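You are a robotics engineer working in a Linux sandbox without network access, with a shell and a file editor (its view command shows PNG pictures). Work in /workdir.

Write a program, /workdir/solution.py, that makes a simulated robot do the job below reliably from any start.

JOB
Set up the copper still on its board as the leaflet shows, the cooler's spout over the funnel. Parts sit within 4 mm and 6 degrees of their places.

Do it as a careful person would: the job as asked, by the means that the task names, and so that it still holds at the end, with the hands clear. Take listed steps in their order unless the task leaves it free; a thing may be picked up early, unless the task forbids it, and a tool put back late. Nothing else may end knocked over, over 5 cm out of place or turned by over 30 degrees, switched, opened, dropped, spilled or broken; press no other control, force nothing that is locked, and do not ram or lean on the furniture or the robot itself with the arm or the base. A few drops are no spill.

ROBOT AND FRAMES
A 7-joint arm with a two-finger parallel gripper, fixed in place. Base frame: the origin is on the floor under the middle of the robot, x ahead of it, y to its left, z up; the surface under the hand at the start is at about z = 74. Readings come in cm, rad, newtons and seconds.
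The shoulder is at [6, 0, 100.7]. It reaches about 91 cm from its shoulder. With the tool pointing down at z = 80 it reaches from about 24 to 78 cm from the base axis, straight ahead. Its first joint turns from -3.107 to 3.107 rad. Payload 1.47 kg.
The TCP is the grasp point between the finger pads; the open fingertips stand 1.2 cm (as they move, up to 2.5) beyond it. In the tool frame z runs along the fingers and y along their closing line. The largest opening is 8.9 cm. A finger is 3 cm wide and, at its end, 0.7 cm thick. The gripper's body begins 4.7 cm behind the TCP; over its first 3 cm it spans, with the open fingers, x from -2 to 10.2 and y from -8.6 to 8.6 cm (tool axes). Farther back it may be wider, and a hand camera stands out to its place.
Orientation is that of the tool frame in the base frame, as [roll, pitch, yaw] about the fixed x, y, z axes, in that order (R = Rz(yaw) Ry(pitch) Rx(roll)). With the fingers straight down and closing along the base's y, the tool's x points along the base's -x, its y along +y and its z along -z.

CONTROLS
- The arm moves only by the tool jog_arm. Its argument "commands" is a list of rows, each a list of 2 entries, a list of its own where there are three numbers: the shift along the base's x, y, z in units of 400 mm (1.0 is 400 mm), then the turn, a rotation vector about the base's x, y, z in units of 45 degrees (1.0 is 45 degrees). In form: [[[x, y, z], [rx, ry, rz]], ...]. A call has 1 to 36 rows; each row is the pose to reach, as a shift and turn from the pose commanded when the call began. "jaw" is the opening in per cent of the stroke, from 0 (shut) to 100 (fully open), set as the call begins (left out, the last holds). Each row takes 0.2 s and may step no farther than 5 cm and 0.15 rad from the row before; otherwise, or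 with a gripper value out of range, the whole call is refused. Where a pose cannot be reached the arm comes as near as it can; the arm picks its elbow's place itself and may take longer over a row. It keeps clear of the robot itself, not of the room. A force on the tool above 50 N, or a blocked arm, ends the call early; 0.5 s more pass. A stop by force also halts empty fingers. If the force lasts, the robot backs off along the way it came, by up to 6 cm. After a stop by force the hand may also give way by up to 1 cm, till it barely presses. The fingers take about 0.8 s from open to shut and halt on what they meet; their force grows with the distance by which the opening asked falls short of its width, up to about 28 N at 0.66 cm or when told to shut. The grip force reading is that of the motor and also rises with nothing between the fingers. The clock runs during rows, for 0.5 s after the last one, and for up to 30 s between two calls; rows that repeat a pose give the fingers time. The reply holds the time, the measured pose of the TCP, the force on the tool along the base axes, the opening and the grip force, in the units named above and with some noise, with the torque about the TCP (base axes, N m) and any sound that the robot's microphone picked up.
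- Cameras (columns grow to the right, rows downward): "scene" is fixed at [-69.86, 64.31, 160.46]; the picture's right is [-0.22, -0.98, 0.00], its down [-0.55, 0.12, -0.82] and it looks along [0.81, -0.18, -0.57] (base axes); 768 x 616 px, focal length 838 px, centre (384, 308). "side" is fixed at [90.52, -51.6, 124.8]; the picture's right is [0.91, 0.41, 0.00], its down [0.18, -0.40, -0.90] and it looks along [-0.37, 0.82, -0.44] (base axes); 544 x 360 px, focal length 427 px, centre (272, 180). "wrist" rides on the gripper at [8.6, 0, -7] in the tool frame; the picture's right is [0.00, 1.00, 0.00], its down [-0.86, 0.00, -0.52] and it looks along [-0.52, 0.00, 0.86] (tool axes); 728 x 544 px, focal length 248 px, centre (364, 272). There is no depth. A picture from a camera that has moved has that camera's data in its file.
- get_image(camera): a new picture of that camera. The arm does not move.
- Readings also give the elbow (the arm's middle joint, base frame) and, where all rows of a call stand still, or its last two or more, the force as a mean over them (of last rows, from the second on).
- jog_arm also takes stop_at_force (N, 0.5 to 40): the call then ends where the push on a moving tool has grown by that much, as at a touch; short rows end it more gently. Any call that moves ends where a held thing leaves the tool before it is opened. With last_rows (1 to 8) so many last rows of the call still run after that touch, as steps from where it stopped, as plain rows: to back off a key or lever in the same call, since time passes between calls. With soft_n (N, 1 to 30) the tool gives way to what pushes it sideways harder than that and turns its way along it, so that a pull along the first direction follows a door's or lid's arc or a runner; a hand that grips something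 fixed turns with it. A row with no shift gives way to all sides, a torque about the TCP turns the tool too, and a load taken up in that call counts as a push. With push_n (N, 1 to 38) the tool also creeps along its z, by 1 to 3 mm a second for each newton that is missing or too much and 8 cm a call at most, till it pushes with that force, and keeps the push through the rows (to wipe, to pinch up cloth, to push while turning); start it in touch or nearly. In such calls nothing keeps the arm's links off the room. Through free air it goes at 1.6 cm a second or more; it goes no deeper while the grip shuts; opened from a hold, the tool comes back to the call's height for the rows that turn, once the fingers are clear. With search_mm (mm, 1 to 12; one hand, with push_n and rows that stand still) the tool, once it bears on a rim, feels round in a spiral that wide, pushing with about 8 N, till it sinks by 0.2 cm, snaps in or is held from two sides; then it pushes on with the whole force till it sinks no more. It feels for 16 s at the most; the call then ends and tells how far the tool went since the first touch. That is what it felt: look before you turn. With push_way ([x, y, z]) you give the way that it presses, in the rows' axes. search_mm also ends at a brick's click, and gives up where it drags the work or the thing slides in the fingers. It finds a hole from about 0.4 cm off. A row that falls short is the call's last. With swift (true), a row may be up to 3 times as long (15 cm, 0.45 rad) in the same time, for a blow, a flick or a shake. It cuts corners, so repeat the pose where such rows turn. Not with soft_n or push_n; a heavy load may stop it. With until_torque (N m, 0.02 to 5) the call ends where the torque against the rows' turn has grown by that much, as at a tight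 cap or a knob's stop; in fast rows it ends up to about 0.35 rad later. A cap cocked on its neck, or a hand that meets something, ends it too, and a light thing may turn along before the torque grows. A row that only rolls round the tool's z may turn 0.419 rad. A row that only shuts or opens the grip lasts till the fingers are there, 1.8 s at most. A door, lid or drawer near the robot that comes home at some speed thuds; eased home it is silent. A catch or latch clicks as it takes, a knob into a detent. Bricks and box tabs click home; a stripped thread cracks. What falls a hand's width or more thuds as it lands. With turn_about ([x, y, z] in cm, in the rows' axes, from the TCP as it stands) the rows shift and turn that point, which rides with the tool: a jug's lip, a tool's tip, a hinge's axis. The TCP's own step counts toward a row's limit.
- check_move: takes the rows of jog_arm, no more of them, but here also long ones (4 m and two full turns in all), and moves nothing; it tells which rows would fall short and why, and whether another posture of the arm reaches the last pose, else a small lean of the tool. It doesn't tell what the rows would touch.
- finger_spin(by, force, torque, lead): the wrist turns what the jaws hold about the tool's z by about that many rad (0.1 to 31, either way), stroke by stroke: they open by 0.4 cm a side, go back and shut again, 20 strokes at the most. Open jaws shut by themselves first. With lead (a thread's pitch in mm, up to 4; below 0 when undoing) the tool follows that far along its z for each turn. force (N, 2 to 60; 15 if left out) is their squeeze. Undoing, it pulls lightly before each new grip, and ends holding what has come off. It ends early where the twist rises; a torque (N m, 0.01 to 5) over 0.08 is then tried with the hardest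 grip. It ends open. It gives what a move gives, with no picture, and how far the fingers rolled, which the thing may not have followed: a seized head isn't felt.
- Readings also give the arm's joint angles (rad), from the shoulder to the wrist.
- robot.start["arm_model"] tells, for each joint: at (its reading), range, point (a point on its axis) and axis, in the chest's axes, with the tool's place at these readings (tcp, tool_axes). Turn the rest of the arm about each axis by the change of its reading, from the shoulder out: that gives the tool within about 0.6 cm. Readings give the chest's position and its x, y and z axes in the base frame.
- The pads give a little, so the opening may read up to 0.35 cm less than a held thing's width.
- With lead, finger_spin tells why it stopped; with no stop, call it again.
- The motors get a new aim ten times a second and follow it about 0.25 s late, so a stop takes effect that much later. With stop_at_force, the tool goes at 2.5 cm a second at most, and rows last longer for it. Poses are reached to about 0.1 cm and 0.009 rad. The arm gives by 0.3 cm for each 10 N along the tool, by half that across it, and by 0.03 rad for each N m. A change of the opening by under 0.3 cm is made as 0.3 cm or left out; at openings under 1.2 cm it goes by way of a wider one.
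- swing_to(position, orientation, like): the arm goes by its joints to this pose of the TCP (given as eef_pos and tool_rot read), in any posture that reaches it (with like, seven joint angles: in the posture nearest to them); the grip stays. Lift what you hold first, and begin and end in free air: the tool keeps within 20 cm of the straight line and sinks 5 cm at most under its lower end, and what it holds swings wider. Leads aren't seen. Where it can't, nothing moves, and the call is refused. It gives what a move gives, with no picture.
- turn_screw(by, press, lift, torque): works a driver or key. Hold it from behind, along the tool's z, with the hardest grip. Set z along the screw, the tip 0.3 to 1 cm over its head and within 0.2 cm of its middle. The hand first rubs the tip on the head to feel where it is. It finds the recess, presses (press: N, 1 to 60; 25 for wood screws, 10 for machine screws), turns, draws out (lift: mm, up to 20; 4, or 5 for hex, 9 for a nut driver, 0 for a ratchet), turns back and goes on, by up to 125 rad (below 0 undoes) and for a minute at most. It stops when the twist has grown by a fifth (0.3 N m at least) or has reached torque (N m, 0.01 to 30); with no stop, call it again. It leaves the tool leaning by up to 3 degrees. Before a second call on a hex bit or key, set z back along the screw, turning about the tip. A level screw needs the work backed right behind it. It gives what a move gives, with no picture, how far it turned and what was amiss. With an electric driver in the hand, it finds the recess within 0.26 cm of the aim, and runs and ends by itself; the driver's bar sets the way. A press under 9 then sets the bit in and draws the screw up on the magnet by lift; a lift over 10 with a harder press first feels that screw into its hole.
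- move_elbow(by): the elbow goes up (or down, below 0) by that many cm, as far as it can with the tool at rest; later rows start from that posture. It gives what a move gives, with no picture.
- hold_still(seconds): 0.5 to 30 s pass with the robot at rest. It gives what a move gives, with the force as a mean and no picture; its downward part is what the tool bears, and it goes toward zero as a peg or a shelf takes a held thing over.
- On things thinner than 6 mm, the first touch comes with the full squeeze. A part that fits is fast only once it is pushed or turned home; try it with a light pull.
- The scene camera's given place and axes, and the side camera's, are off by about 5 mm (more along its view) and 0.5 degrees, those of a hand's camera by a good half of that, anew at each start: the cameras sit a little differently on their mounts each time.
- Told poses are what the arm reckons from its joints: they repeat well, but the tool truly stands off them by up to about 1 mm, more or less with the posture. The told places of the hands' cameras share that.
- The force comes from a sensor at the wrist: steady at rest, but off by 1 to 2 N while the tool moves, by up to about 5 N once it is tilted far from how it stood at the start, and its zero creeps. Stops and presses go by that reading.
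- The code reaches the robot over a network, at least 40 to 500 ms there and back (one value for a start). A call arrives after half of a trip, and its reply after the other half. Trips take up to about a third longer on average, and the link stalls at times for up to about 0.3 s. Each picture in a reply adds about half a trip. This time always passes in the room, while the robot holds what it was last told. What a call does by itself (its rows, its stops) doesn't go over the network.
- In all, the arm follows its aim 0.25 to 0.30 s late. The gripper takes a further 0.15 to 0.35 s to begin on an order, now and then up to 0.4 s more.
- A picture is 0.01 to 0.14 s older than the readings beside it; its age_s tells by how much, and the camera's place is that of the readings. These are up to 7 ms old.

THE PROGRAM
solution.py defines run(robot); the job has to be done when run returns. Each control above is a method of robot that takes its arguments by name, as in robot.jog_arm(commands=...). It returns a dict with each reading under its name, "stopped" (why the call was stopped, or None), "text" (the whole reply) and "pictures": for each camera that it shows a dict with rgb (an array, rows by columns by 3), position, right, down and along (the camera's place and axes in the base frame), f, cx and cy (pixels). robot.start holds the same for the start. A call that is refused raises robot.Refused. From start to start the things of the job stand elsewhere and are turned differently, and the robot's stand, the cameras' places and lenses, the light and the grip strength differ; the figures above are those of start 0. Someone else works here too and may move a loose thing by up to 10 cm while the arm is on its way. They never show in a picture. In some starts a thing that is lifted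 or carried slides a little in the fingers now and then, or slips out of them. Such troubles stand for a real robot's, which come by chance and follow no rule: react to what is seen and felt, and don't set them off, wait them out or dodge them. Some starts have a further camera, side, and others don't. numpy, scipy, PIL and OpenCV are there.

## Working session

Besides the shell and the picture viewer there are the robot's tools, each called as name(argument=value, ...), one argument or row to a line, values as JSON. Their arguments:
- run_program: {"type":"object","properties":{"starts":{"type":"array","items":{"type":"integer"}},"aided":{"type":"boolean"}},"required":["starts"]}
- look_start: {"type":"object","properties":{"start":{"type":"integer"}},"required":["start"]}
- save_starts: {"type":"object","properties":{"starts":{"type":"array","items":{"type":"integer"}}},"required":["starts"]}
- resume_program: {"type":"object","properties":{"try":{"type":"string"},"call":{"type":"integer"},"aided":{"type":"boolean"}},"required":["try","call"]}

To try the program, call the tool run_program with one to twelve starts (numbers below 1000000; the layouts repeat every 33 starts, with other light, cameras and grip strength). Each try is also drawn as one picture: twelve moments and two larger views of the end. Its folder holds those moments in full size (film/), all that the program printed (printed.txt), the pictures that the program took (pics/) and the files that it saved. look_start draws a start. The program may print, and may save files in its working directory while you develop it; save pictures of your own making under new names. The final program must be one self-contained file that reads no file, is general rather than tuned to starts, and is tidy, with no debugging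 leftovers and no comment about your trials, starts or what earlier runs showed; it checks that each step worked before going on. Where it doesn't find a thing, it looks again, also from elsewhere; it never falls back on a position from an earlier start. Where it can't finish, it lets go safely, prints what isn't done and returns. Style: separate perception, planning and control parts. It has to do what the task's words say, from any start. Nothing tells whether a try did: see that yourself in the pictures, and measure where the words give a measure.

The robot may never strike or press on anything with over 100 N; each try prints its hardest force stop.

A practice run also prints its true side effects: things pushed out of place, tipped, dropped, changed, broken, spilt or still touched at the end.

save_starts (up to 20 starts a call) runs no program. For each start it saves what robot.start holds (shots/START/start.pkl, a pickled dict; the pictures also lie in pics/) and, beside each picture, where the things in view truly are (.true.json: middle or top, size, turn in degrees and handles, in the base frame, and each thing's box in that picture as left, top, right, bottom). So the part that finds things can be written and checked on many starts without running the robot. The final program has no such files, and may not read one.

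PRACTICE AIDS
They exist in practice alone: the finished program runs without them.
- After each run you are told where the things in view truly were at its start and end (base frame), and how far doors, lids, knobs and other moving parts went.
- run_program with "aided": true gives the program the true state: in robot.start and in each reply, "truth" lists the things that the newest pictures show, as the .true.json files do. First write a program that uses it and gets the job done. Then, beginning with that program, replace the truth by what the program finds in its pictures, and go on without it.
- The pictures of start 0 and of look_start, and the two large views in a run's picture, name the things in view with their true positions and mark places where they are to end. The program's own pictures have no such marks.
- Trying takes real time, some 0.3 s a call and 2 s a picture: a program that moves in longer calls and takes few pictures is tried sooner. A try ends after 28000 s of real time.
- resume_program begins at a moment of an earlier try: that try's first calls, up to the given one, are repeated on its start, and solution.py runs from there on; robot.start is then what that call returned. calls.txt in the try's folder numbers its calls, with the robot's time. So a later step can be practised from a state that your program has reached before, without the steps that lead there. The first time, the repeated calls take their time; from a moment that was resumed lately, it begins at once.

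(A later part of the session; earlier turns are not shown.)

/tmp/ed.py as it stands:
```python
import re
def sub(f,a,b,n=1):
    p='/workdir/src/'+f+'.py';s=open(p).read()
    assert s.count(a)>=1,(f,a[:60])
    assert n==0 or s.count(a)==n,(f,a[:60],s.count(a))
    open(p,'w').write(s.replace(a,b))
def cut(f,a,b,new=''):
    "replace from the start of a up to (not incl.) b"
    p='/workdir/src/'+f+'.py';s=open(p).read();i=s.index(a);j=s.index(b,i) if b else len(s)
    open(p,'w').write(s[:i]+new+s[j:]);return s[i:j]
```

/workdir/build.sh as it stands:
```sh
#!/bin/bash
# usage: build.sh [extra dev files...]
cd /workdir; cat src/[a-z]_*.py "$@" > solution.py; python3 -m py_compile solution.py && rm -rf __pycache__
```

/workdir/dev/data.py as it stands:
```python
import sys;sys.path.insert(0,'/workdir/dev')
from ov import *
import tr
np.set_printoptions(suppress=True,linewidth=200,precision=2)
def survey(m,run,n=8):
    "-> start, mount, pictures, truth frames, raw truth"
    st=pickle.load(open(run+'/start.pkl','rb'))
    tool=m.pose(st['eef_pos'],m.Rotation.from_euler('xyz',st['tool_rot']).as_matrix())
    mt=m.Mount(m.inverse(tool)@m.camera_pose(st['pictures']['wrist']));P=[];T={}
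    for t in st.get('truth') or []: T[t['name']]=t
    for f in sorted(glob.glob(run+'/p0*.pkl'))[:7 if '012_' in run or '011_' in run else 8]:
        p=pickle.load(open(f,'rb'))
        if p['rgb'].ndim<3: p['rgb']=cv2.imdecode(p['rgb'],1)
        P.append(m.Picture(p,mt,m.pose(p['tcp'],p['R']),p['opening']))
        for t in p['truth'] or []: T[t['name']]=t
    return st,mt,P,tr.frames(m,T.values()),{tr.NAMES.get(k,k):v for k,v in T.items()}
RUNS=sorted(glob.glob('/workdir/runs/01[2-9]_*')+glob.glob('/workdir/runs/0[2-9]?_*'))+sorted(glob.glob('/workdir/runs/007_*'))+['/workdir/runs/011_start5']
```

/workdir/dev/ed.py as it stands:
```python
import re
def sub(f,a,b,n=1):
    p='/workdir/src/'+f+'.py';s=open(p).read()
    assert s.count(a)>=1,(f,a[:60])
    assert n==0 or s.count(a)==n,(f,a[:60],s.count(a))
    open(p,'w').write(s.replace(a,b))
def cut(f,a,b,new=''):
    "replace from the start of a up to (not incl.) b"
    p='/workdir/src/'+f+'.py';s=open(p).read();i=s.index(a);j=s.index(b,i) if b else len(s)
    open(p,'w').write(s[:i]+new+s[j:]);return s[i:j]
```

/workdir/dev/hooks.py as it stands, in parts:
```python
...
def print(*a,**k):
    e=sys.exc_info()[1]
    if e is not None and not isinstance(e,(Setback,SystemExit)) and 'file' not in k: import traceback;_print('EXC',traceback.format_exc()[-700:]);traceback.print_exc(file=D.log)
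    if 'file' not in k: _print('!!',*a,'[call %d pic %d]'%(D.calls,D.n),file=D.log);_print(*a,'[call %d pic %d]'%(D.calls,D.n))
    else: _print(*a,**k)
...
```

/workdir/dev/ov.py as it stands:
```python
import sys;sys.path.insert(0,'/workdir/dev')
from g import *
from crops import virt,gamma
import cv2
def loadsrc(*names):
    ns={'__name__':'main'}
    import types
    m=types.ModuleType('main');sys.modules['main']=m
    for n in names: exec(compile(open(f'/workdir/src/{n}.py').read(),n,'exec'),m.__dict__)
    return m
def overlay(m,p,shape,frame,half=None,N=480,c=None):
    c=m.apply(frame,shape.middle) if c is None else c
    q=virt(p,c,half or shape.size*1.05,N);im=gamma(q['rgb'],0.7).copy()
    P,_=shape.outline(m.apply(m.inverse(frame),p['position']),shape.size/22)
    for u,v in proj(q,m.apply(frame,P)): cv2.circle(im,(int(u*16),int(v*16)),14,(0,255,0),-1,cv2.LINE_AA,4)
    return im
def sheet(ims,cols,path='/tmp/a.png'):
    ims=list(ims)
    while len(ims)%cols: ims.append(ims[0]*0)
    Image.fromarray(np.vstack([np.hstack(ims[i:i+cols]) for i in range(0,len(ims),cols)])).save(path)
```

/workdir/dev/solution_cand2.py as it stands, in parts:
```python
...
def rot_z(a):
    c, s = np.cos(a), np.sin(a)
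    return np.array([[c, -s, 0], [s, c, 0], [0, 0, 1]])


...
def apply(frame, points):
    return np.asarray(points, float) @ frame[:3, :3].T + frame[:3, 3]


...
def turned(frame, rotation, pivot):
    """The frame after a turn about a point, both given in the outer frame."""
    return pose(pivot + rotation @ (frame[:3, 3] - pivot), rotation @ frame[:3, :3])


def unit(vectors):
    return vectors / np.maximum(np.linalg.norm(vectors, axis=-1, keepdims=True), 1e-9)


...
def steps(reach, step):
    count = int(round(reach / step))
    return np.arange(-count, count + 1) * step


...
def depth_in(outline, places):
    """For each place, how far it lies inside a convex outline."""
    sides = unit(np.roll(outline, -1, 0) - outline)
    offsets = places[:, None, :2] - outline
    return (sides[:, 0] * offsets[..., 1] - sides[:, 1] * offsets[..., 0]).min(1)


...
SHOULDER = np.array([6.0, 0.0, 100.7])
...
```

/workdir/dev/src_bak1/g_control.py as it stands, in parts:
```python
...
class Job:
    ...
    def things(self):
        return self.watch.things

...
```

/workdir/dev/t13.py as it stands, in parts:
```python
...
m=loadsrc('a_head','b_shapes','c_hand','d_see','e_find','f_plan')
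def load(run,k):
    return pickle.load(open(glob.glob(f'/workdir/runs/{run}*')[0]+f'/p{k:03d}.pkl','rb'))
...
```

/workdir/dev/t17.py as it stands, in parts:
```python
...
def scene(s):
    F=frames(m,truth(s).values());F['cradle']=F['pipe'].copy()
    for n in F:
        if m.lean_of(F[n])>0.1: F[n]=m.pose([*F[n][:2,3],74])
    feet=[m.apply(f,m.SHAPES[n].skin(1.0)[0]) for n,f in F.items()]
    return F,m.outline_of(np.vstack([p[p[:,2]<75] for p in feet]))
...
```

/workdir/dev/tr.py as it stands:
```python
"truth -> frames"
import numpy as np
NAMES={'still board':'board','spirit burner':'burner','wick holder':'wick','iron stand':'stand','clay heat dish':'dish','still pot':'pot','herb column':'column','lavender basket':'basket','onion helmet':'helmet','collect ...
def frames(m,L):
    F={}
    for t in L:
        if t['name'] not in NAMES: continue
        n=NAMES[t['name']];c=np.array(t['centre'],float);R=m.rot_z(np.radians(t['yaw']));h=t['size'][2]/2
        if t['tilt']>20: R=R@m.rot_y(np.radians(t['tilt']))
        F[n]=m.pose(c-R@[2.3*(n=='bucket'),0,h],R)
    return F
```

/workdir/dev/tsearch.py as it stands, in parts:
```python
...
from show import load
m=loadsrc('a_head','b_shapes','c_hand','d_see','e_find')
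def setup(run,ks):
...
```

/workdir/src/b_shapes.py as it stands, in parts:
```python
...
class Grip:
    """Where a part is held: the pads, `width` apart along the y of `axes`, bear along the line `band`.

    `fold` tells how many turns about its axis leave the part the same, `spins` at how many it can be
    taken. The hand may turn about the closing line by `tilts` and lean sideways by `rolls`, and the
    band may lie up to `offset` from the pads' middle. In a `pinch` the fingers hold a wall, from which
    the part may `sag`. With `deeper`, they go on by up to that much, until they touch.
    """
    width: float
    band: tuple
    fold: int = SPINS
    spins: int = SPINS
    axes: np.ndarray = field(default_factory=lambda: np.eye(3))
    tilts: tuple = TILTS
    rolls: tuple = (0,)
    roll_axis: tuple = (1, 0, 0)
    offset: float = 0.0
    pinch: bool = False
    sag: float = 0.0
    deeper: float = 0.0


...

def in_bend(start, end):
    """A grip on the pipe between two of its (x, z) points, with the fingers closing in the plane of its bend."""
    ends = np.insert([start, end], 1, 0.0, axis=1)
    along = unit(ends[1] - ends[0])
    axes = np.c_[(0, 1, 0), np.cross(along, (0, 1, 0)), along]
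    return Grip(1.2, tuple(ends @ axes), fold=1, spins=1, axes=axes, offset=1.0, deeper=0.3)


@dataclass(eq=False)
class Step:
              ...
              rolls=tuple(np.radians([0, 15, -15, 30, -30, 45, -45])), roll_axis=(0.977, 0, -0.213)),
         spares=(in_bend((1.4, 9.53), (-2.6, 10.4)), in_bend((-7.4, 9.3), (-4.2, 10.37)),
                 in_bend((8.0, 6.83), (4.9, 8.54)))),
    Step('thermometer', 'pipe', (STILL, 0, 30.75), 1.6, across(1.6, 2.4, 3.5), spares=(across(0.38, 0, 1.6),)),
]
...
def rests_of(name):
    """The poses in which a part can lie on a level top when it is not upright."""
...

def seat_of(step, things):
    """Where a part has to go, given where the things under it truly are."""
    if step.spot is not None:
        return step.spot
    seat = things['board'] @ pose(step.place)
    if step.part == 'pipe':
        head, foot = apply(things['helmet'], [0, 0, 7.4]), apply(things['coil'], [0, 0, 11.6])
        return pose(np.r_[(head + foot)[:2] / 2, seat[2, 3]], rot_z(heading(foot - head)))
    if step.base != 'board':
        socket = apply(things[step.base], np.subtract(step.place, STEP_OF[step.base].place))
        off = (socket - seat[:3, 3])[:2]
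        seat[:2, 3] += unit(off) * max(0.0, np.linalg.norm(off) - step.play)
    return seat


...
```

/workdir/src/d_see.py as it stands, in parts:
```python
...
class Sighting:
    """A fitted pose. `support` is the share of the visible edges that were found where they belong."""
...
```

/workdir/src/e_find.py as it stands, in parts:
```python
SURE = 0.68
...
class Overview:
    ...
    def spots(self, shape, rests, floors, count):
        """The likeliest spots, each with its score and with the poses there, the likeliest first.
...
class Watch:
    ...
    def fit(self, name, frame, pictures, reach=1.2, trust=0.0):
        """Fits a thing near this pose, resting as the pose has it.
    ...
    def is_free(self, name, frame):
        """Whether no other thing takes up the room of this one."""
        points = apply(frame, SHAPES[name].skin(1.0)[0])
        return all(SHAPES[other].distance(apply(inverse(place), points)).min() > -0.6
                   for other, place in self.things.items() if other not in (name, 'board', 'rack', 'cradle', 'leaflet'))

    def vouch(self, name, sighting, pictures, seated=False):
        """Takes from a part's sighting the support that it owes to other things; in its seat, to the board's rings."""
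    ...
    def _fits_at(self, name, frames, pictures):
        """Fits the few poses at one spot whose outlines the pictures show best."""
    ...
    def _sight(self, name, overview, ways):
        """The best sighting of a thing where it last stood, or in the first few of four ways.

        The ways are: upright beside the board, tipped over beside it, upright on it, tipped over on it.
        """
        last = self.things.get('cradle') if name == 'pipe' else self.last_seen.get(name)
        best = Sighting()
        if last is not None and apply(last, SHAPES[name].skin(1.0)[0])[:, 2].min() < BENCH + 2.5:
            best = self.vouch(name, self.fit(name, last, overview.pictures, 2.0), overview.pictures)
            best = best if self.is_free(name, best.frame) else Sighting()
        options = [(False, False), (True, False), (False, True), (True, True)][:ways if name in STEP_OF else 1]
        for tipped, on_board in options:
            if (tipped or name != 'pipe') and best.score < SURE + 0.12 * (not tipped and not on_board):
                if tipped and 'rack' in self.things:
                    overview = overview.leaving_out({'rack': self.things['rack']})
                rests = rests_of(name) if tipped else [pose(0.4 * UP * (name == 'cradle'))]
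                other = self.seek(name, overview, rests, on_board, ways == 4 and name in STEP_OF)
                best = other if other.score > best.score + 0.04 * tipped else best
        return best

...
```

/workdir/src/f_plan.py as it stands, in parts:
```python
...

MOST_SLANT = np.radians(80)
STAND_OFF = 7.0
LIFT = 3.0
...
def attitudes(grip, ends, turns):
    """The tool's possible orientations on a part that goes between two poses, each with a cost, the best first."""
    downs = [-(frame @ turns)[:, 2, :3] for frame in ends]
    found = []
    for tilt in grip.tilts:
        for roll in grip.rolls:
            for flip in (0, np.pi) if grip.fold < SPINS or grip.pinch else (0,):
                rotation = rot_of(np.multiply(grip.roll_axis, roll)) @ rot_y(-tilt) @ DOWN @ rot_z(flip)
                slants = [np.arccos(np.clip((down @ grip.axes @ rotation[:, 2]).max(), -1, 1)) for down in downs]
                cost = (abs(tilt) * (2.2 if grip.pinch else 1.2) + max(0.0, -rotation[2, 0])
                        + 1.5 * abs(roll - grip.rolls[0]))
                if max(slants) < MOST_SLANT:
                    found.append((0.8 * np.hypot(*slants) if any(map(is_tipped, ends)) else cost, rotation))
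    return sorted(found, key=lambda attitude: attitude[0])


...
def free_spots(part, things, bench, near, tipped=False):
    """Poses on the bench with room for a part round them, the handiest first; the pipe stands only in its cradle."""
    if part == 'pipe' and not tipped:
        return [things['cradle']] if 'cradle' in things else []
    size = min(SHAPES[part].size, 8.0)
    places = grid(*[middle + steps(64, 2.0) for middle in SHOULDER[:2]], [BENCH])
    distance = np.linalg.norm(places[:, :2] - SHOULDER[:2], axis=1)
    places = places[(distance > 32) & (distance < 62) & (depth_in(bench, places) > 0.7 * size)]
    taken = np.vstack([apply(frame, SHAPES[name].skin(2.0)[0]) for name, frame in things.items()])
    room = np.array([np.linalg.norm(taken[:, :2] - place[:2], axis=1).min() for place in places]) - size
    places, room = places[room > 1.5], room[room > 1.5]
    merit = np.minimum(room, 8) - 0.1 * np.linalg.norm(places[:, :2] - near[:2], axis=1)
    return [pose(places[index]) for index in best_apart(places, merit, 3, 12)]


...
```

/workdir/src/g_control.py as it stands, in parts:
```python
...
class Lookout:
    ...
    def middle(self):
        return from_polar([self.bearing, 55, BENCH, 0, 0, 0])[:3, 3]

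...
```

```bash
cd /workdir && for f in $(grep -l "topple" runs/*/log.txt); do echo $f; grep -A200 "test topple" $f | grep "^!!\|^==\|PLACED\|in_hand" | cut -c1-150 | head -24; done; grep -h "slipped\|left the tool" runs/*/printed.txt | sort | uniq -c | sort -rn | head -30
```

```text
runs/025_start157/log.txt
!! Setback: test topple. [call 10 pic 1]
== pipe ASIDE call 31 94s tilt 77 [ 0.62 64.48 77.31  0.41  0.08 -0.88] [ 0.74 78.   84.47  1.82 -1.31  0.31] q3 -0.0
!! aside pipe [call 31 pic 7]
!! Setback: there is no free way for the pipe. [call 37 pic 8]
  in_hand pipe sc 0.54 sup 0.54 n 54 moved [ 0.12 -0.09  0.1 ] 0.5deg err [ 0.07 -0.13  0.42] lean 96.7/95 dyaw 0.6
  PLACED pipe misfit 0.69 [ 27.37 -15.11 -19.6 ] TRUE [ 35.22 -15.68 -20.01] 96
== pipe call 54 170s tilt 38 [ 0.71 49.51 77.48  1.58  0.01 -1.04] [ 1.15 59.77 99.82 -2.69  0.01  0.66] q3 0.1
!! Setback: the pipe is not where it was. [call 56 pic 14]
== pipe call 69 320s tilt 38 [ 0.71 49.32 77.05  1.6  -0.06 -0.98] [  1.15  59.44 100.29  -2.69   0.01   0.66] q3 -0.2
!! Setback: the pipe is not where it was. [call 71 pic 21]
== pipe ASIDE call 85 489s tilt 77 [ 0.62 64.2  77.21  0.38  0.09 -0.88] [ 0.74 78.   84.47  1.82 -1.31  0.31] q3 -0.3
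!! aside pipe [call 85 pic 27]
!! Setback: the pipe is not where it was. [call 87 pic 28]
== pipe call 105 666s tilt 38 [ 0.7  49.41 77.05  1.68 -0.05 -1.  ] [  1.15  59.52 100.18  -2.69   0.01   0.66] q3 -0.0
  in_hand pipe sc 0.30 sup 0.30 n 20 moved [ 0.02 -0.18 -0.09] 1.1deg err [-2.5  -6.89  1.34] lean 1.0/13 dyaw 41.6
!! Setback: the pipe does not hang as it should. [call 116 pic 34]
  in_hand pipe sc 0.18 sup 0.18 n 22 moved [ 0.06 -0.02 -0.03] 0.4deg err [-7.12  3.09  1.64] lean 0.3/14 dyaw 44.7
!! jam pipe 1.28 [call 129 pic 35]
  in_hand pipe sc 0.24 sup 0.24 n 29 moved [ 0.42 -0.01 -0.27] 3.0deg err [-6.72  3.35  1.62] lean 2.8/15 dyaw 43.4
!! jam pipe 1.29 [call 133 pic 36]
!! jam pipe 1.20 [call 136 pic 36]
!! jam pipe 1.31 [call 139 pic 36]
!! jam pipe 1.28 [call 142 pic 36]
!! jam pipe 1.29 [call 145 pic 36]
      3 Setback: the arm did not get through (stopped in row 6: the held thing left the tool; the commanded pose is now the measured one).
      2 Setback: the arm did not get through (stopped in row 7: the held thing left the tool; the commanded pose is now the measured one).
      1 the arm did not get through (stopped in row 15: the held thing left the tool; the commanded pose is now the measured one)
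      1 Setback: the stand has slipped out. [call 64 pic 18]
      1 Setback: the column has slipped. [call 83 pic 25]
      1 Setback: the column has slipped. [call 82 pic 25]
      1 Setback: the burner has slipped.
      1 Setback: the arm did not get through (stopped in row 8: the held thing left the tool; the commanded pose is now the measured one). [call 88 pic 26]
      1 Setback: the arm did not get through (stopped in row 7: the held thing left the tool; the commanded pose is now the measured one). [call 82 pic 25]
      1 Setback: the arm did not get through (stopped in row 7: the held thing left the tool; the commanded pose is now the measured one). [call 119 pic 35]
      1 Setback: the arm did not get through (stopped in row 6: the held thing left the tool; the commanded pose is now the measured one). [call 66 pic 25]
      1 Setback: the arm did not get through (stopped in row 6: the held thing left the tool; the commanded pose is now the measured one). [call 167 pic 46]
      1 Setback: the arm did not get through (stopped in row 6: the held thing left the tool; the commanded pose is now the measured one). [call 132 pic 38]
      1 Setback: the arm did not get through (stopped in row 5: the held thing left the tool; the commanded pose is now the measured one). [call 94 pic 29]
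      1 Setback: the arm did not get through (stopped in row 5: the held thing left the tool; the commanded pose is now the measured one). [call 75 pic 22]
      1 Setback: the arm did not get through (stopped in row 5: the held thing left the tool; the commanded pose is now the measured one). [call 46 pic 15]
      1 Setback: the arm did not get through (stopped in row 5: the held thing left the tool; the commanded pose is now the measured one). [call 331 pic 94]
      1 Setback: the arm did not get through (stopped in row 5: the held thing left the tool; the commanded pose is now the measured one). [call 226 pic 62]
      1 Setback: the arm did not get through (stopped in row 5: the held thing left the tool; the commanded pose is now the measured one). [call 188 pic 56]
      1 Setback: the arm did not get through (stopped in row 5: the held thing left the tool; the commanded pose is now the measured one). [call 176 pic 48]
      1 Setback: the arm did not get through (stopped in row 5: the held thing left the tool; the commanded pose is now the measured one). [call 104 pic 34]
      1 Setback: the arm did not get through (stopped in row 5: the held thing left the tool; the commanded pose is now the measured one).
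      1 Setback: the arm did not get through (stopped in row 4: the held thing left the tool; the commanded pose is now the measured one). [call 75 pic 22]
      1 Setback: the arm did not get through (stopped in row 4: the held thing left the tool; the commanded pose is now the measured one). [call 107 pic 31]
      1 Setback: the arm did not get through (stopped in row 4: the held thing left the tool; the commanded pose is now the measured one).
      1 Setback: the arm did not get through (stopped in row 21: the held thing left the tool; the commanded pose is now the measured one). [call 34 pic 12]
      1 Setback: the arm did not get through (stopped in row 18: the held thing left the tool; the commanded pose is now the measured one).
      1 Setback: the arm did not get through (stopped in row 14: the held thing left the tool; the commanded pose is now the measured one). [call 225 pic 65]
      1 Setback: the arm did not get through (stopped in row 12: the held thing left the tool; the commanded pose is now the measured one). [call 106 pic 31]
      1   call 94 jog_arm {} -> [56.45  3.7  89.52] F [ 0.  -0.3 -0.1] open 0.0 20.1 stopped in row 15: the held thing left the tool; the commanded pose is now the measured one
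```

```bash
cd /workdir/dev && cat resume.py; export OMP_NUM_THREADS=1; (timeout 560 python3 t17.py 0 8 pipe > /tmp/p0 2>&1 &); timeout 560 python3 t17.py 8 16 pipe > /tmp/p1 2>&1; sleep 5; cat /tmp/p0 /tmp/p1
```

```text
# needs RESUME=(run,pic) defined before; optional STOP_AFTER, SEARCH
_run0=run
def run(robot):
    R=_glob.glob('/workdir/runs/%s*'%RESUME[0])[0];p=pickle.load(open(R+'/p%03d.pkl'%RESUME[1],'rb'));s0=pickle.load(open(R+'/start.pkl','rb'))
    robot.start['pictures']=s0['pictures'];_truth(s0.get('truth'))
    D.job=j=Job(_Robot(robot));w=j.watch;w.mount.nominal=p['nominal'];w.mount.error=p['mount'];w.things=dict(p['things']);w.certainty=dict.fromkeys(w.things,1.0)
    w.bench=p['bench'];w.field=p.get('field',p['bench']);j.unchecked=[];j.lookout.bearing=heading(w.things['board'][:3,3]-SHOULDER)
    w.forget(*globals().get('FORGET',()))
    if 'STOP_AFTER' in globals():
        f=j._next_step;j._next_step=lambda:(lambda s:s if s and STEPS.index(s)<=STEPS.index(STEP_OF[STOP_AFTER]) else None)(f());j._inspect=lambda:None
    if 'SEARCH' in globals(): j.lookout.search(np.array(SEARCH))
    j.run();print('real %ds'%(time.time()-D.t0))
import glob as _glob
0 pipe:0 L5 lean96 r65:  w1.2>96 6/6 (18s) | w1.2>0 49/77 (8s) |SEAT w1.2>0 0/0 (0s)
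0 pipe:1 L4 lean96 r77: FAIL(26s)
1 pipe:0 L31 lean96 r69:  w1.2>96 17/17 (14s) | w1.2>0 49/77 (10s) |SEAT w1.2>0 18/18 (0s)
1 pipe:1 L14 lean96 r67: FAIL(25s)
2 pipe:0 L4 lean96 r76:  w1.2>96 6/6 (48s) | w1.2>0 42/79 (7s) |SEAT w1.2>0 54/54 (1s)
2 pipe:1 L6 lean96 r56: FAIL(24s)
3 pipe:0 L25 lean96 r70:  w1.2>0 49/77 (6s) |SEAT w1.2>0 18/18 (0s)
3 pipe:1 L3 lean96 r74: FAIL(22s)
4 pipe:0 L16 lean96 r71: FAIL(36s)
4 pipe:1 L17 lean96 r67: FAIL(28s)
5 pipe:0 L10 lean96 r68:  w1.2>0 49/77 (5s) |SEAT w1.2>0 18/18 (0s)
5 pipe:1 L17 lean96 r63: FAIL(30s)
6 pipe:0 L27 lean96 r64: FAIL(39s)
8 pipe:0 L18 lean96 r73:  w1.2>96 6/6 (21s) | w1.2>0 42/79 (11s) |SEAT w1.2>0 46/46 (2s)
8 pipe:1 L30 lean96 r70: FAIL(25s)
9 pipe:0 L10 lean96 r63:  w1.2>96 6/6 (13s) | w1.2>0 49/77 (6s) |SEAT w1.2>0 18/18 (0s)
9 pipe:1 L9 lean96 r65: FAIL(25s)
10 pipe:0 L30 lean96 r68:  w1.2>96 6/6 (41s) | w1.2>0 49/77 (10s) |SEAT w1.2>0 30/30 (0s)
10 pipe:1 L32 lean96 r76:  w1.2>96 6/6 (11s) |SEAT w1.2>0 42/79 (7s)
11 pipe:0 L5 lean96 r64:  w1.2>96 17/17 (19s) | w1.2>0 49/77 (13s) |SEAT w1.2>0 0/0 (0s)
11 pipe:1 L17 lean96 r64: FAIL(32s)
12 pipe:0 L21 lean96 r55: FAIL(31s)
12 pipe:1 L32 lean96 r67: FAIL(5s)
13 pipe:0 L26 lean96 r67:  w1.2>96 6/6 (12s) | w1.2>0 42/79 (8s) |SEAT w1.2>0 31/31 (0s)
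13 pipe:1 L25 lean96 r68: FAIL(27s)
14 pipe:0 L31 lean96 r68:  w1.2>0 49/77 (5s) |SEAT w1.2>0 18/18 (0s)
14 pipe:1 L9 lean96 r79: FAIL(4s)
15 pipe:0 L14 lean96 r70: FAIL(4s)
15 pipe:1 L31 lean96 r74: FAIL(26s)
```

```bash
cd /workdir && for r in runs/0*_start361 runs/0*_start340; do echo $r; grep -B4 -A12 "^== pipe" $r/log.txt | cut -c1-160; done; cd dev; python3 - <<'E'
from t13 import *
for r in m.rests_of('pipe'): print(r)
for run in ('030_start361','029_start340'):
  try:
    p=load(run,50);s=p['things']['board'];print(run,-np.sign(s[:3,1]@(s[:3,3]-m.SHOULDER)))
  except Exception as e: print(e)
E
```

```text
runs/030_start361
  call 172 jog_arm {'jaw': 52.9} -> [65.87 22.57 97.25] F [-0.1 -0.5 -0.1] open 4.72 0.1  q [ 0.3   0.61  0.09  1.18 -0.05  1.35  0.  ]
 [pic 50 call 174 1135s]
  at_seat coil sc 0.63 sup 0.65 n 106 moved [-0.08  0.    0.  ] 0.0deg err [-0.03 -0.   -0.02] lean 0.0/0
  PLACED coil misfit 0.09 [-0.05  0.04  0.  ] TRUE [-0.08  0.04 -0.  ] 0
== pipe call 174 1137s tilt 18 [-0.12 78.44 84.78  0.87 -0.26 -0.18] [  0.52  61.8  106.06   1.67  -0.26  -0.18] q3 0.1
  call 175 jog_arm {'jaw': 40.5} -> [81.82 -8.77 91.4 ] F [ 0.3 -0.6 -1.2] open 3.59 0.0  q [-0.15  0.92  0.08  0.93 -0.12  0.99 -0.81]
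 [pic 51 call 176 1143s]
  follow pipe sc 0.84 sup 0.72 n 224 moved [ 0.02 -0.02  0.  ] 0.0deg err [ 0.03  0.03 -0.05] lean 0.0/0 dyaw 0.0
  call 177 jog_arm {'stop_at_force': 4.0} -> [83.97 -9.21 84.84] F [ 0.5 -0.6 -1.1] open 3.59 0.1 
  call 178 jog_arm {'jaw': 0.0} -> [83.97 -9.21 84.87] F [ 0.5 -0.4 -0.9] open 1.2 27.8  q [-0.14  1.13  0.07  0.74 -0.12  0.97 -0.82]
 [pic 52 call 181 1159s]
  in_hand pipe sc 0.79 sup 0.79 n 91 moved [-0.11 -0.14  0.  ] 1.1deg err [-0.08  0.03  0.  ] lean 1.1/1 dyaw 0.1
  settle helmet sc 0.68 sup 0.68 n 56 moved [ 0.01 -0.01 -0.  ] 0.0deg err [ 0.04  0.   -0.03] lean 0.0/0
  settle coil sc 0.00 sup 0.00 n 2 moved [0. 0. 0.] 0.0deg err [-0.03 -0.   -0.02] lean 0.0/0
  call 182 jog_arm {'stop_at_force': 3.0} -> [ 59.54  30.74 106.17] F [ 0.1 -0.3  0.7] open 1.2 28.2 stopped in row 18: the force on the tool changed by as much
  touch short 0.07 [-0.   -0.04  0.07]
  call 183 jog_arm {'jaw': 40.5} -> [ 59.53  30.74 106.17] F [-0.4 -0.4  0.5] open 3.59 0.1  q [-0.    0.32  0.55  1.5   0.04  1.11 -1.71]
runs/029_start340
  call 171 jog_arm {'jaw': 52.9} -> [64.5  22.12 97.29] F [ 0.4  0.2 -0.7] open 4.72 0.0  q [ 0.29  0.56  0.11  1.26 -0.06  1.33  0.11]
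 [pic 48 call 173 1039s]
  at_seat coil sc 0.73 sup 0.73 n 111 moved [-0.    0.02  0.  ] 0.0deg err [-0.05  0.05  0.02] lean 0.0/0
  PLACED coil misfit 0.15 [0.01 0.15 0.  ] TRUE [ 0.01  0.23 -0.  ] 0
== pipe call 173 1041s tilt 18 [-0.12 78.51 84.79  0.87 -0.26 -0.18] [  0.52  58.77 106.11   1.83  -0.26  -0.18] q3 0.1
  call 174 jog_arm {'jaw': 40.5} -> [81.93 -8.72 91.47] F [0.1 0.5 0. ] open 3.64 0.0  q [-0.16  0.93  0.11  0.9  -0.14  1.01 -0.8 ]
 [pic 49 call 175 1048s]
  follow pipe sc 0.91 sup 0.81 n 221 moved [-0.02  0.02  0.  ] 0.2deg err [ 0.06  0.06 -0.05] lean 0.0/0 dyaw 0.1
  call 176 jog_arm {'stop_at_force': 4.0} -> [83.94 -9.2  84.75] F [-0.2 -0.1 -0.1] open 3.64 0.1 
  call 177 jog_arm {'jaw': 0.0} -> [83.93 -9.21 84.73] F [-0.3  0.2 -0.3] open 1.19 27.2  q [-0.15  1.13  0.1   0.73 -0.14  0.97 -0.81]
 [pic 50 call 180 1070s]
  in_hand pipe sc 0.76 sup 0.76 n 91 moved [-0.05 -0.01  0.03] 0.6deg err [-0.09  0.09  0.08] lean 0.3/0 dyaw 0.6
  settle helmet sc 0.76 sup 0.76 n 50 moved [-0.03 -0.    0.  ] 0.0deg err [-0.    0.08  0.01] lean 0.0/0
  settle coil sc 0.00 sup 0.00 n 2 moved [ 0.  0. -0.] 0.0deg err [-0.05  0.05  0.02] lean 0.0/0
  call 181 jog_arm {'stop_at_force': 3.0} -> [ 57.02  29.12 106.08] F [ 0.7 -0.1  0.5] open 1.19 28.2 stopped in row 19: the force on the tool changed by as muc
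  touch short 0.04 [ 0.05 -0.02  0.04]
  call 182 jog_arm {'jaw': 40.5} -> [ 57.02  29.12 106.08] F [ 0.7  0.  -0.1] open 3.6 0.1  q [-0.08  0.25  0.59  1.58  0.11  1.15 -1.9 ]
[[ 1.   -0.04 -0.    0.  ]
 [-0.   -0.1   0.99  0.  ]
 [-0.04 -0.99 -0.1   1.7 ]
 [ 0.    0.    0.    1.  ]]
[[ 1.    0.04 -0.    0.  ]
 [ 0.   -0.1  -0.99  0.  ]
 [-0.04  0.99 -0.1   1.7 ]
 [ 0.    0.    0.    1.  ]]
030_start361 -1.0
029_start340 -1.0
```

```bash
cd /workdir && sed -i "s/    w.forget(\*globals().get('FORGET',()))/    w.placed={s.part for s in STEPS if misfit(s,w.things)<1.5};w.brought=set(w.placed);w.forget(*globals().get('FORGET',()))/" dev/resume.py && cp dev/cfg.py dev/cfg_drops.py && cat > dev/cfg.py <<'E'
QUICK=2
MOST_SETBACKS=6
TOPPLE=1
RESUME=('029_start340',48)
E
./build.sh dev/hooks.py dev/cfg.py dev/extra.py dev/resume.py; grep -n "^ *173\|^ *172" runs/029_start340/calls.txt | cut -c1-200
```

```text
172:172 450.6 s jog_arm
173:173 450.6 s get_image
```

resume_program(
  try="029_start340",
  call=173,
  aided=true,
)

```text
start 340: the program ran to its end; ended at 1031 s after 214 calls; force stops 0; side effects: none; picture: runs/033_start340/film.png
truly, at the start (base frame, cm): still board middle [59.4, 26.8, 75.1], turned -44.0 degrees; spirit burner middle [39.1, 25.1, 76.1], turned 104.0 degrees; wick holder middle [56.9, -9.2, 75.7], turned -146.0 degrees; iron stand middle [37.4, 45.5, 77.9], turned -44.0 degrees; clay heat dish middle [14.8, 45.5, 75.0], turned -150.0 degrees; still pot middle [28.4, 31.5, 78.2], turned -45.0 degrees; herb column middle [46.5, 19.3, 76.9], turned -45.0 degrees; lavender basket middle [53.7, 14.9, 77.0], turned 127.0 degrees; onion helmet middle [58.8, 7.5, 77.7], turned -30.0 degrees; collecting flask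 middle [61.1, -4.1, 76.8], turned 56.0 degrees; enamel funnel middle [48.6, 3.9, 75.9], turned -1.0 degrees; cooler pedestal middle [86.0, 10.5, 78.6], turned 71.0 degrees; cooler bucket middle [78.1, -0.5, 78.3], turned -45.0 degrees; cooling coil middle [71.0, -10.4, 79.8], turned 18.0 degrees; swan neck pipe middle [83.6, -9.7, 80.1], turned -135.0 degrees; dial thermometer middle [42.6, 14.1, 75.7], turned -165.0 degrees
truly, at the end (base frame, cm): still board middle [59.4, 26.8, 75.1], turned -44.0 degrees; spirit burner middle [50.6, 35.5, 77.7], turned 135.0 degrees; wick holder middle [50.6, 35.5, 80.1], turned -144.0 degrees; iron stand middle [50.4, 35.5, 79.5], turned -43.0 degrees; clay heat dish middle [50.4, 35.5, 83.8], turned 120.0 degrees; still pot middle [50.4, 35.5, 88.0], turned -70.0 degrees; herb column middle [50.4, 35.5, 93.9], turned -44.0 degrees; lavender basket middle [50.5, 35.6, 95.6], turned 143.0 degrees; onion helmet middle [50.4, 35.5, 99.3], turned -14.0 degrees; collecting flask middle [70.8, 16.1, 78.4], turned 73.0 degrees; enamel funnel middle [70.9, 16.0, 81.6], turned 15.0 degrees; cooler pedestal middle [64.6, 22.0, 80.2], turned 73.0 degrees; cooler bucket middle [66.2, 20.4, 88.5], turned -44.0 degrees; cooling coil middle [64.6, 22.1, 91.1], turned 49.0 degrees; swan neck pipe middle [86.0, -10.8, 80.5], turned -114.0 degrees; dial thermometer middle [42.6, 14.1, 75.7], turned -165.0 degrees
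Setback: test topple. [call 10 pic 1]
aside pipe [call 23 pic 7]
jam pipe 1.27 [call 33 pic 9]
jam pipe 1.34 [call 41 pic 12]
jam pipe 1.34 [call 44 pic 12]
jam pipe 1.31 [call 47 pic 12]
jam pipe 1.29 [call 50 pic 12]
jam pipe 1.30 [call 53 pic 12]
jam pipe 1.29 [call 56 pic 12]
jam pipe 1.28 [call 59 pic 12]
jam pipe 0.92 [call 63 pic 13]
jam pipe 0.89 [call 66 pic 13]
jam pipe 0.90 [call 69 pic 13]
jam pipe 0.90 [call 72 pic 13]
jam pipe 0.91 [call 75 pic 13]
jam pipe 0.92 [call 78 pic 13]
jam pipe 0.90 [call 81 pic 13]
Setback: the pipe is not where it was. [call 97 pic 18]
Stopped: the pipe cannot be found. [call 214 pic 60]
Not done: pipe, thermometer. [call 214 pic 60]
real 1455s [call 214 pic 60]
```

```bash
cd /workdir; grep -A75 "test topple" runs/033_start340/log.txt | cut -c1-200 | grep -v "jam\|touch short\|stop_at_force': 3"; cd dev; python3 show.py 033_start340 7:pipe 8:pipe 9:pipe 13:pipe 14 15 17 18
```

```text
!! Setback: test topple. [call 10 pic 1]
 [pic 1 call 13 483s]
 [pic 2 call 15 486s]
 [pic 3 call 17 491s]
  _sight pipe sc 0.91 sup 0.74 n 501  err [ 0.07  0.07 -0.  ] lean 95.6/96 dyaw 0.3 at [61.96 -2.18 75.65] 6s
 [pic 4 call 19 506s]
 [pic 5 call 21 510s]
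 [pic 6 call 23 516s]
  _sight pipe sc 0.95 sup 0.78 n 501  err [ 0.07  0.06 -0.02] lean 96.1/96 dyaw 0.3 at [61.96 -2.21 75.68] 7s
== pipe ASIDE call 23 529s tilt 77 [-0.1  66.83 77.18  1.13  0.09 -0.87] [-0.06 79.72 84.5   1.82 -1.31  0.31] q3 -0.3
!! aside pipe [call 23 pic 7]
  call 24 jog_arm {'jaw': 23.6} -> [ 70.26 -11.46  81.7 ] F [0.2 1.1 0.1] open 2.09 0.0  q [-1.04  1.08  0.9   1.49  0.14  0.85 -1.6 ]
 [pic 7 call 25 544s]
  follow pipe sc 0.83 sup 0.63 n 124 moved [0.03 0.1  0.02] 1.0deg err [ 0.03  0.1  -0.02] lean 96.3/96 dyaw -0.6
  call 26 jog_arm {'stop_at_force': 4.0} -> [72.53 -6.38 76.93] F [ 0.1  1.5 -0.1] open 2.09 0.1 
  call 28 jog_arm {'jaw': 0.0} -> [72.54 -6.37 77.07] F [ 0.2  1.2 -0.2] open 1.22 27.8  q [-0.92  1.17  0.87  1.47  0.13  0.72 -1.59]
 [pic 8 call 31 562s]
  in_hand pipe sc 0.54 sup 0.54 n 63 moved [ 0.38 -0.07  0.12] 1.9deg err [-1.45  1.03  0.19] lean 1.8/3 dyaw -16.1
 [pic 9 call 35 573s]
  in_hand pipe sc 0.57 sup 0.57 n 81 moved [ 1.24 -0.13 -0.31] 6.7deg err [-1.06  0.96 -0.13] lean 4.5/2 dyaw -15.6
 [pic 10 call 37 577s]
  in_hand pipe sc 0.48 sup 0.48 n 64 moved [ 0.49  0.09 -0.03] 2.5deg err [-1.32  1.12  0.32] lean 3.9/4 dyaw -16.4
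 [pic 11 call 39 581s]
  in_hand pipe sc 0.48 sup 0.48 n 63 moved [ 0.48  0.23 -0.09] 2.7deg err [-1.36  1.16  0.11] lean 0.7/1 dyaw -16.9
 [pic 12 call 61 628s]
  in_hand pipe sc 0.46 sup 0.46 n 57 moved [-0.17  0.4  -0.14] 1.5deg err [-1.76  1.19  0.19] lean 3.3/3 dyaw -20.2
```

View /tmp/a.png

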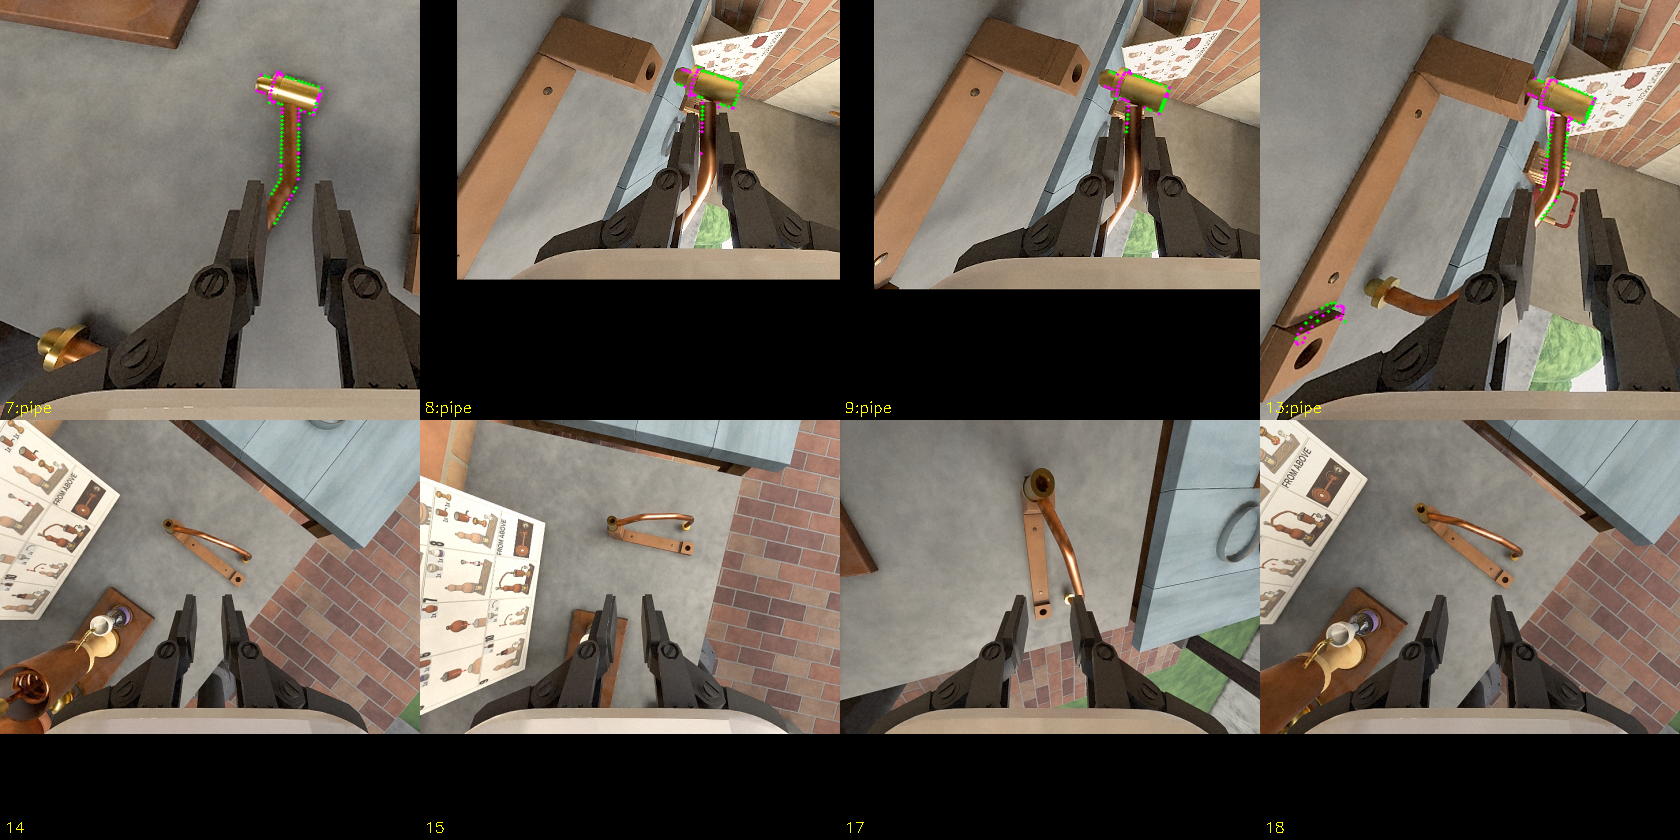

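```bash
cd /workdir && cp -r src dev/src_bak12 && cd dev && cat > /tmp/e.py <<'E'
import sys;sys.path.insert(0,'/workdir/dev')
from ed import *
sub('b_shapes','''    taken. The hand may turn about the closing line by `tilts` and lean sideways by `rolls`, and the
    band may lie up to `offset` from the pads' middle. In a `pinch` the fingers hold a wall, from which
    the part may `sag`. With `deeper`, they go on by up to that much, until they touch.
''','''    taken. The hand may turn about the closing line by `tilts`, lean sideways by `rolls` and point up to
    `slant` from straight down; the band may lie up to `offset` from the pads' middle. In a `pinch` the
    fingers hold a wall, from which the part may `sag`. With `deeper`, they go on by up to that much,
    until they touch.
''')
sub('b_shapes','''    offset: float = 0.0
    pinch''','''    slant: float = np.radians(80)
    offset: float = 0.0
    pinch''')
sub('b_shapes','axes=axes, offset=1.0, deeper=0.3)','axes=axes, slant=np.radians(91), offset=1.0, deeper=0.3)')
sub('b_shapes','''         spares=(in_bend((1.4, 9.53), (-2.6, 10.4)), in_bend((-7.4, 9.3), (-4.2, 10.37)),
                 in_bend((8.0, 6.83), (4.9, 8.54)))),
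''','''         spares=(in_bend((2.0, 9.4), (-2.6, 10.4)),)),
''')
sub('f_plan','MOST_SLANT = np.radians(80)\n','')
sub('f_plan','max(slants) < MOST_SLANT','max(slants) < grip.slant')
sub('b_shapes','''def seat_of(step, things):''','''def on_post(cradle, yaws):
    """Poses in which the pipe stands with its short leg in the cradle's tall post, turned about it."""
    return [turned(cradle, rot_z(yaw), apply(cradle, [-9.75, 0, 0])) for yaw in yaws]


def seat_of(step, things):''')
sub('f_plan','''        return [things['cradle']] if 'cradle' in things else []
''','''        spots = on_post(things['cradle'], sorted(steps(3.0, 0.5), key=abs)) if 'cradle' in things else []
        return spots[:1] + [spot for spot in spots[1:] if depth_in(bench, apply(spot, [[9.75, 0, 0]]))[0] > 0]
''')
sub('f_plan','the pipe stands only in its cradle."""','the pipe stands only on its cradle."""')
sub('e_find','''            best = best if self.is_free(name, best.frame) else Sighting()
''','''            best = best if self.is_free(name, best.frame) else Sighting()
            if name == 'pipe' and best.score < SURE:
                fits = self._fits_at(name, on_post(last, steps(np.pi, 0.1)), overview.pictures)
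                best = max([best, *[self.vouch(name, fit, overview.pictures) for fit in fits]], key=lambda fit: fit.score)
''')
E
python3 /tmp/e.py; export OMP_NUM_THREADS=1; cat > t35.py <<'E'
from t17 import *
print(sorted(round(np.linalg.norm(scene(s)[0]['cradle'][:2,3]-m.SHOULDER[:2])) for s in range(33)))
E
python3 t35.py; python3 tsearch.py 033_start340 18,19,20 pipe 84,-10 26; (timeout 450 python3 t17.py 0 8 pipe > /tmp/p0 2>&1 &); timeout 450 python3 t17.py 8 16 pipe > /tmp/p1 2>&1; sleep 5; cat /tmp/p0 /tmp/p1
```

```text
[59, 64, 67, 70, 70, 71, 71, 71, 71, 74, 74, 74, 74, 75, 75, 76, 78, 78, 78, 78, 78, 78, 78, 78, 78, 81, 81, 82, 82, 82, 82, 85, 86]
gone [] [('pipe', [86.0, -10.8, 80.5], 5)]
{'pipe': (0.75, 0.5)}
peak MB 200
0 pipe:0 L5 lean96 r65: FAIL(3s)
0 pipe:1 L4 lean96 r77: FAIL(4s)
1 pipe:0 L31 lean96 r69: FAIL(4s)
1 pipe:1 L14 lean96 r67: FAIL(5s)
2 pipe:0 L4 lean96 r76: FAIL(3s)
2 pipe:1 L6 lean96 r56: FAIL(3s)
3 pipe:0 L25 lean96 r70: FAIL(3s)
3 pipe:1 L3 lean96 r74: FAIL(3s)
4 pipe:0 L16 lean96 r71: FAIL(3s)
4 pipe:1 L17 lean96 r67: FAIL(3s)
5 pipe:0 L10 lean96 r68: FAIL(3s)
5 pipe:1 L17 lean96 r63: FAIL(3s)
6 pipe:0 L27 lean96 r64: FAIL(3s)
6 pipe:1 L6 lean96 r56: FAIL(3s)
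7 pipe:0 L22 lean96 r67: FAIL(3s)
7 pipe:1 L6 lean96 r71: FAIL(3s)
8 pipe:0 L18 lean96 r73: FAIL(5s)
8 pipe:1 L30 lean96 r70: FAIL(4s)
9 pipe:0 L10 lean96 r63: FAIL(4s)
9 pipe:1 L9 lean96 r65: FAIL(3s)
10 pipe:0 L30 lean96 r68: FAIL(4s)
10 pipe:1 L32 lean96 r76: FAIL(3s)
11 pipe:0 L5 lean96 r64: FAIL(3s)
11 pipe:1 L17 lean96 r64: FAIL(3s)
12 pipe:0 L21 lean96 r55: FAIL(3s)
12 pipe:1 L32 lean96 r67: FAIL(3s)
13 pipe:0 L26 lean96 r67: FAIL(3s)
13 pipe:1 L25 lean96 r68: FAIL(3s)
14 pipe:0 L31 lean96 r68: FAIL(4s)
14 pipe:1 L9 lean96 r79: FAIL(3s)
15 pipe:0 L14 lean96 r70: FAIL(3s)
15 pipe:1 L31 lean96 r74: FAIL(3s)
```

```bash
cd /workdir/dev && cat > /tmp/e.py <<'E'
import sys;sys.path.insert(0,'/workdir/dev')
from ed import *
cut('b_shapes','def in_bend(start, end):','@dataclass(eq=False)','''def in_bend(side):
    """A grip on the arch of the pipe as it lies with one side up; the fingers close in the plane of the bend."""
    ends = np.array([(2.0, 0.3 * side, 9.4), (-2.6, 0.3 * side, 10.4)])
    along = unit(ends[1] - ends[0])
    axes = np.c_[(0, 1, 0), np.cross(along, (0, 1, 0)), along]
    return Grip(1.2, tuple(ends @ axes), fold=1, spins=1, axes=axes, slant=np.radians(91), offset=1.0, deeper=0.6)


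''')
sub('b_shapes','spares=(in_bend((2.0, 9.4), (-2.6, 10.4)),)),','spares=(in_bend(1), in_bend(-1))),')
E
python3 /tmp/e.py; export OMP_NUM_THREADS=1; (timeout 450 python3 t17.py 0 8 pipe > /tmp/p0 2>&1 &); timeout 450 python3 t17.py 8 16 pipe > /tmp/p1 2>&1; sleep 5; cat /tmp/p0 /tmp/p1
```

```text
0 pipe:0 L5 lean96 r65:  w1.2>96 6/6 (37s) |SEAT w1.2>0 22/85 (15s)
0 pipe:1 L4 lean96 r77: SEAT w1.2>0 22/85 (5s)
1 pipe:0 L31 lean96 r69: SEAT w1.2>0 6/90 (9s)
1 pipe:1 L14 lean96 r67:  w1.2>0 13/87 (13s) |SEAT w1.2>0 47/47 (2s)
2 pipe:0 L4 lean96 r76:  w1.2>0 6/90 (7s) |SEAT w1.2>0 54/54 (1s)
2 pipe:1 L6 lean96 r56:  w1.2>0 13/87 (8s) |SEAT w1.2>0 10/10 (0s)
3 pipe:0 L25 lean96 r70:  w1.2>96 17/17 (38s) |SEAT w1.2>0 13/87 (6s)
3 pipe:1 L3 lean96 r74: FAIL(79s)
4 pipe:0 L16 lean96 r71: SEAT w1.2>0 30/84 (7s)
4 pipe:1 L17 lean96 r67:  w1.2>0 6/90 (5s) |SEAT w1.2>0 0/0 (0s)
5 pipe:0 L10 lean96 r68:  w1.2>96 6/6 (19s) |SEAT w1.2>0 22/85 (13s)
5 pipe:1 L17 lean96 r63:  w1.2>0 13/87 (11s) |SEAT w1.2>0 0/0 (0s)
6 pipe:0 L27 lean96 r64: FAIL(3s)
6 pipe:1 L6 lean96 r56:  w1.2>96 6/6 (19s) | w1.2>0 13/87 (16s) |SEAT w1.2>0 10/10 (0s)
7 pipe:0 L22 lean96 r67: FAIL(86s)
7 pipe:1 L6 lean96 r71:  w1.2>0 13/87 (8s) |SEAT w1.2>0 10/10 (0s)
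8 pipe:0 L18 lean96 r73: FAIL(90s)
8 pipe:1 L30 lean96 r70: SEAT w1.2>0 13/87 (5s)
9 pipe:0 L10 lean96 r63: SEAT w1.2>0 22/85 (9s)
9 pipe:1 L9 lean96 r65: FAIL(63s)
10 pipe:0 L30 lean96 r68:  w1.2>96 6/6 (33s) | w1.2>0 6/90 (7s) |SEAT w1.2>0 30/30 (0s)
10 pipe:1 L32 lean96 r76: SEAT w1.2>0 13/87 (8s)
11 pipe:0 L5 lean96 r64: SEAT w1.2>0 6/90 (7s)
11 pipe:1 L17 lean96 r64: SEAT w1.2>0 59/79 (8s)
12 pipe:0 L21 lean96 r55:  w1.2>96 6/6 (68s) | w1.2>0 37/82 (43s) |SEAT w1.2>0 15/15 (0s)
12 pipe:1 L32 lean96 r67: FAIL(8s)
13 pipe:0 L26 lean96 r67:  w1.2>96 6/6 (33s) |SEAT w1.2>0 30/84 (15s)
13 pipe:1 L25 lean96 r68:  w1.2>0 6/90 (6s) |SEAT w1.2>0 41/41 (1s)
14 pipe:0 L31 lean96 r68:  w1.2>96 17/17 (19s) |SEAT w1.2>0 13/87 (12s)
```

```bash
cd /workdir && cat >> dev/cfg.py <<'E'
survey_views=lambda *a:[]
other_views=lambda *a:[]
E
./build.sh dev/hooks.py dev/cfg.py dev/extra.py dev/resume.py
```

```text
(no output)
```

resume_program(
  try="029_start340",
  call=173,
  aided=true,
)

```text
start 340: the program ran to its end; ended at 614 s after 33 calls; force stops 0; side effects: al swan on the floor; picture: runs/034_start340/film.png
truly, at the start (base frame, cm): still board middle [59.4, 26.8, 75.1], turned -44.0 degrees; spirit burner middle [39.1, 25.1, 76.1], turned 104.0 degrees; wick holder middle [56.9, -9.2, 75.7], turned -146.0 degrees; iron stand middle [37.4, 45.5, 77.9], turned -44.0 degrees; clay heat dish middle [14.8, 45.5, 75.0], turned -150.0 degrees; still pot middle [28.4, 31.5, 78.2], turned -45.0 degrees; herb column middle [46.5, 19.3, 76.9], turned -45.0 degrees; lavender basket middle [53.7, 14.9, 77.0], turned 127.0 degrees; onion helmet middle [58.8, 7.5, 77.7], turned -30.0 degrees; collecting flask middle [61.1, -4.1, 76.8],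 turned 56.0 degrees; enamel funnel middle [48.6, 3.9, 75.9], turned -1.0 degrees; cooler pedestal middle [86.0, 10.5, 78.6], turned 71.0 degrees; cooler bucket middle [78.1, -0.5, 78.3], turned -45.0 degrees; cooling coil middle [71.0, -10.4, 79.8], turned 18.0 degrees; swan neck pipe middle [83.6, -9.7, 80.1], turned -135.0 degrees; dial thermometer middle [42.6, 14.1, 75.7], turned -165.0 degrees
truly, at the end (base frame, cm): still board middle [59.4, 26.8, 75.1], turned -44.0 degrees; spirit burner middle [50.6, 35.5, 77.7], turned 135.0 degrees; iron stand middle [50.4, 35.5, 79.5], turned -43.0 degrees; clay heat dish middle [50.4, 35.5, 83.8], turned 120.0 degrees; still pot middle [50.4, 35.5, 88.0], turned -70.0 degrees; herb column middle [50.4, 35.5, 93.9], turned -44.0 degrees; onion helmet middle [50.4, 35.5, 99.3], turned -14.0 degrees; collecting flask middle [70.8, 16.1, 78.4], turned 73.0 degrees; enamel funnel middle [70.9, 16.0, 81.6], turned 15.0 degrees; cooler pedestal middle [64.6, 22.0, 80.2], turned 73.0 degrees; cooler bucket middle [66.2, 20.4, 88.5], turned -44.0 degrees; cooling coil middle [64.6, 22.1, 91.1], turned 49.0 degrees; swan neck pipe middle [58.0, -1.9, 1.1], turned -94.0 degrees; dial thermometer middle [42.6, 14.1, 75.7], turned -165.0 degrees
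Setback: test topple. [call 10 pic 1]
Stopped: the pipe cannot be found. [call 33 pic 10]
Not done: pipe, thermometer. [call 33 pic 10]
real 651s [call 33 pic 10]
```

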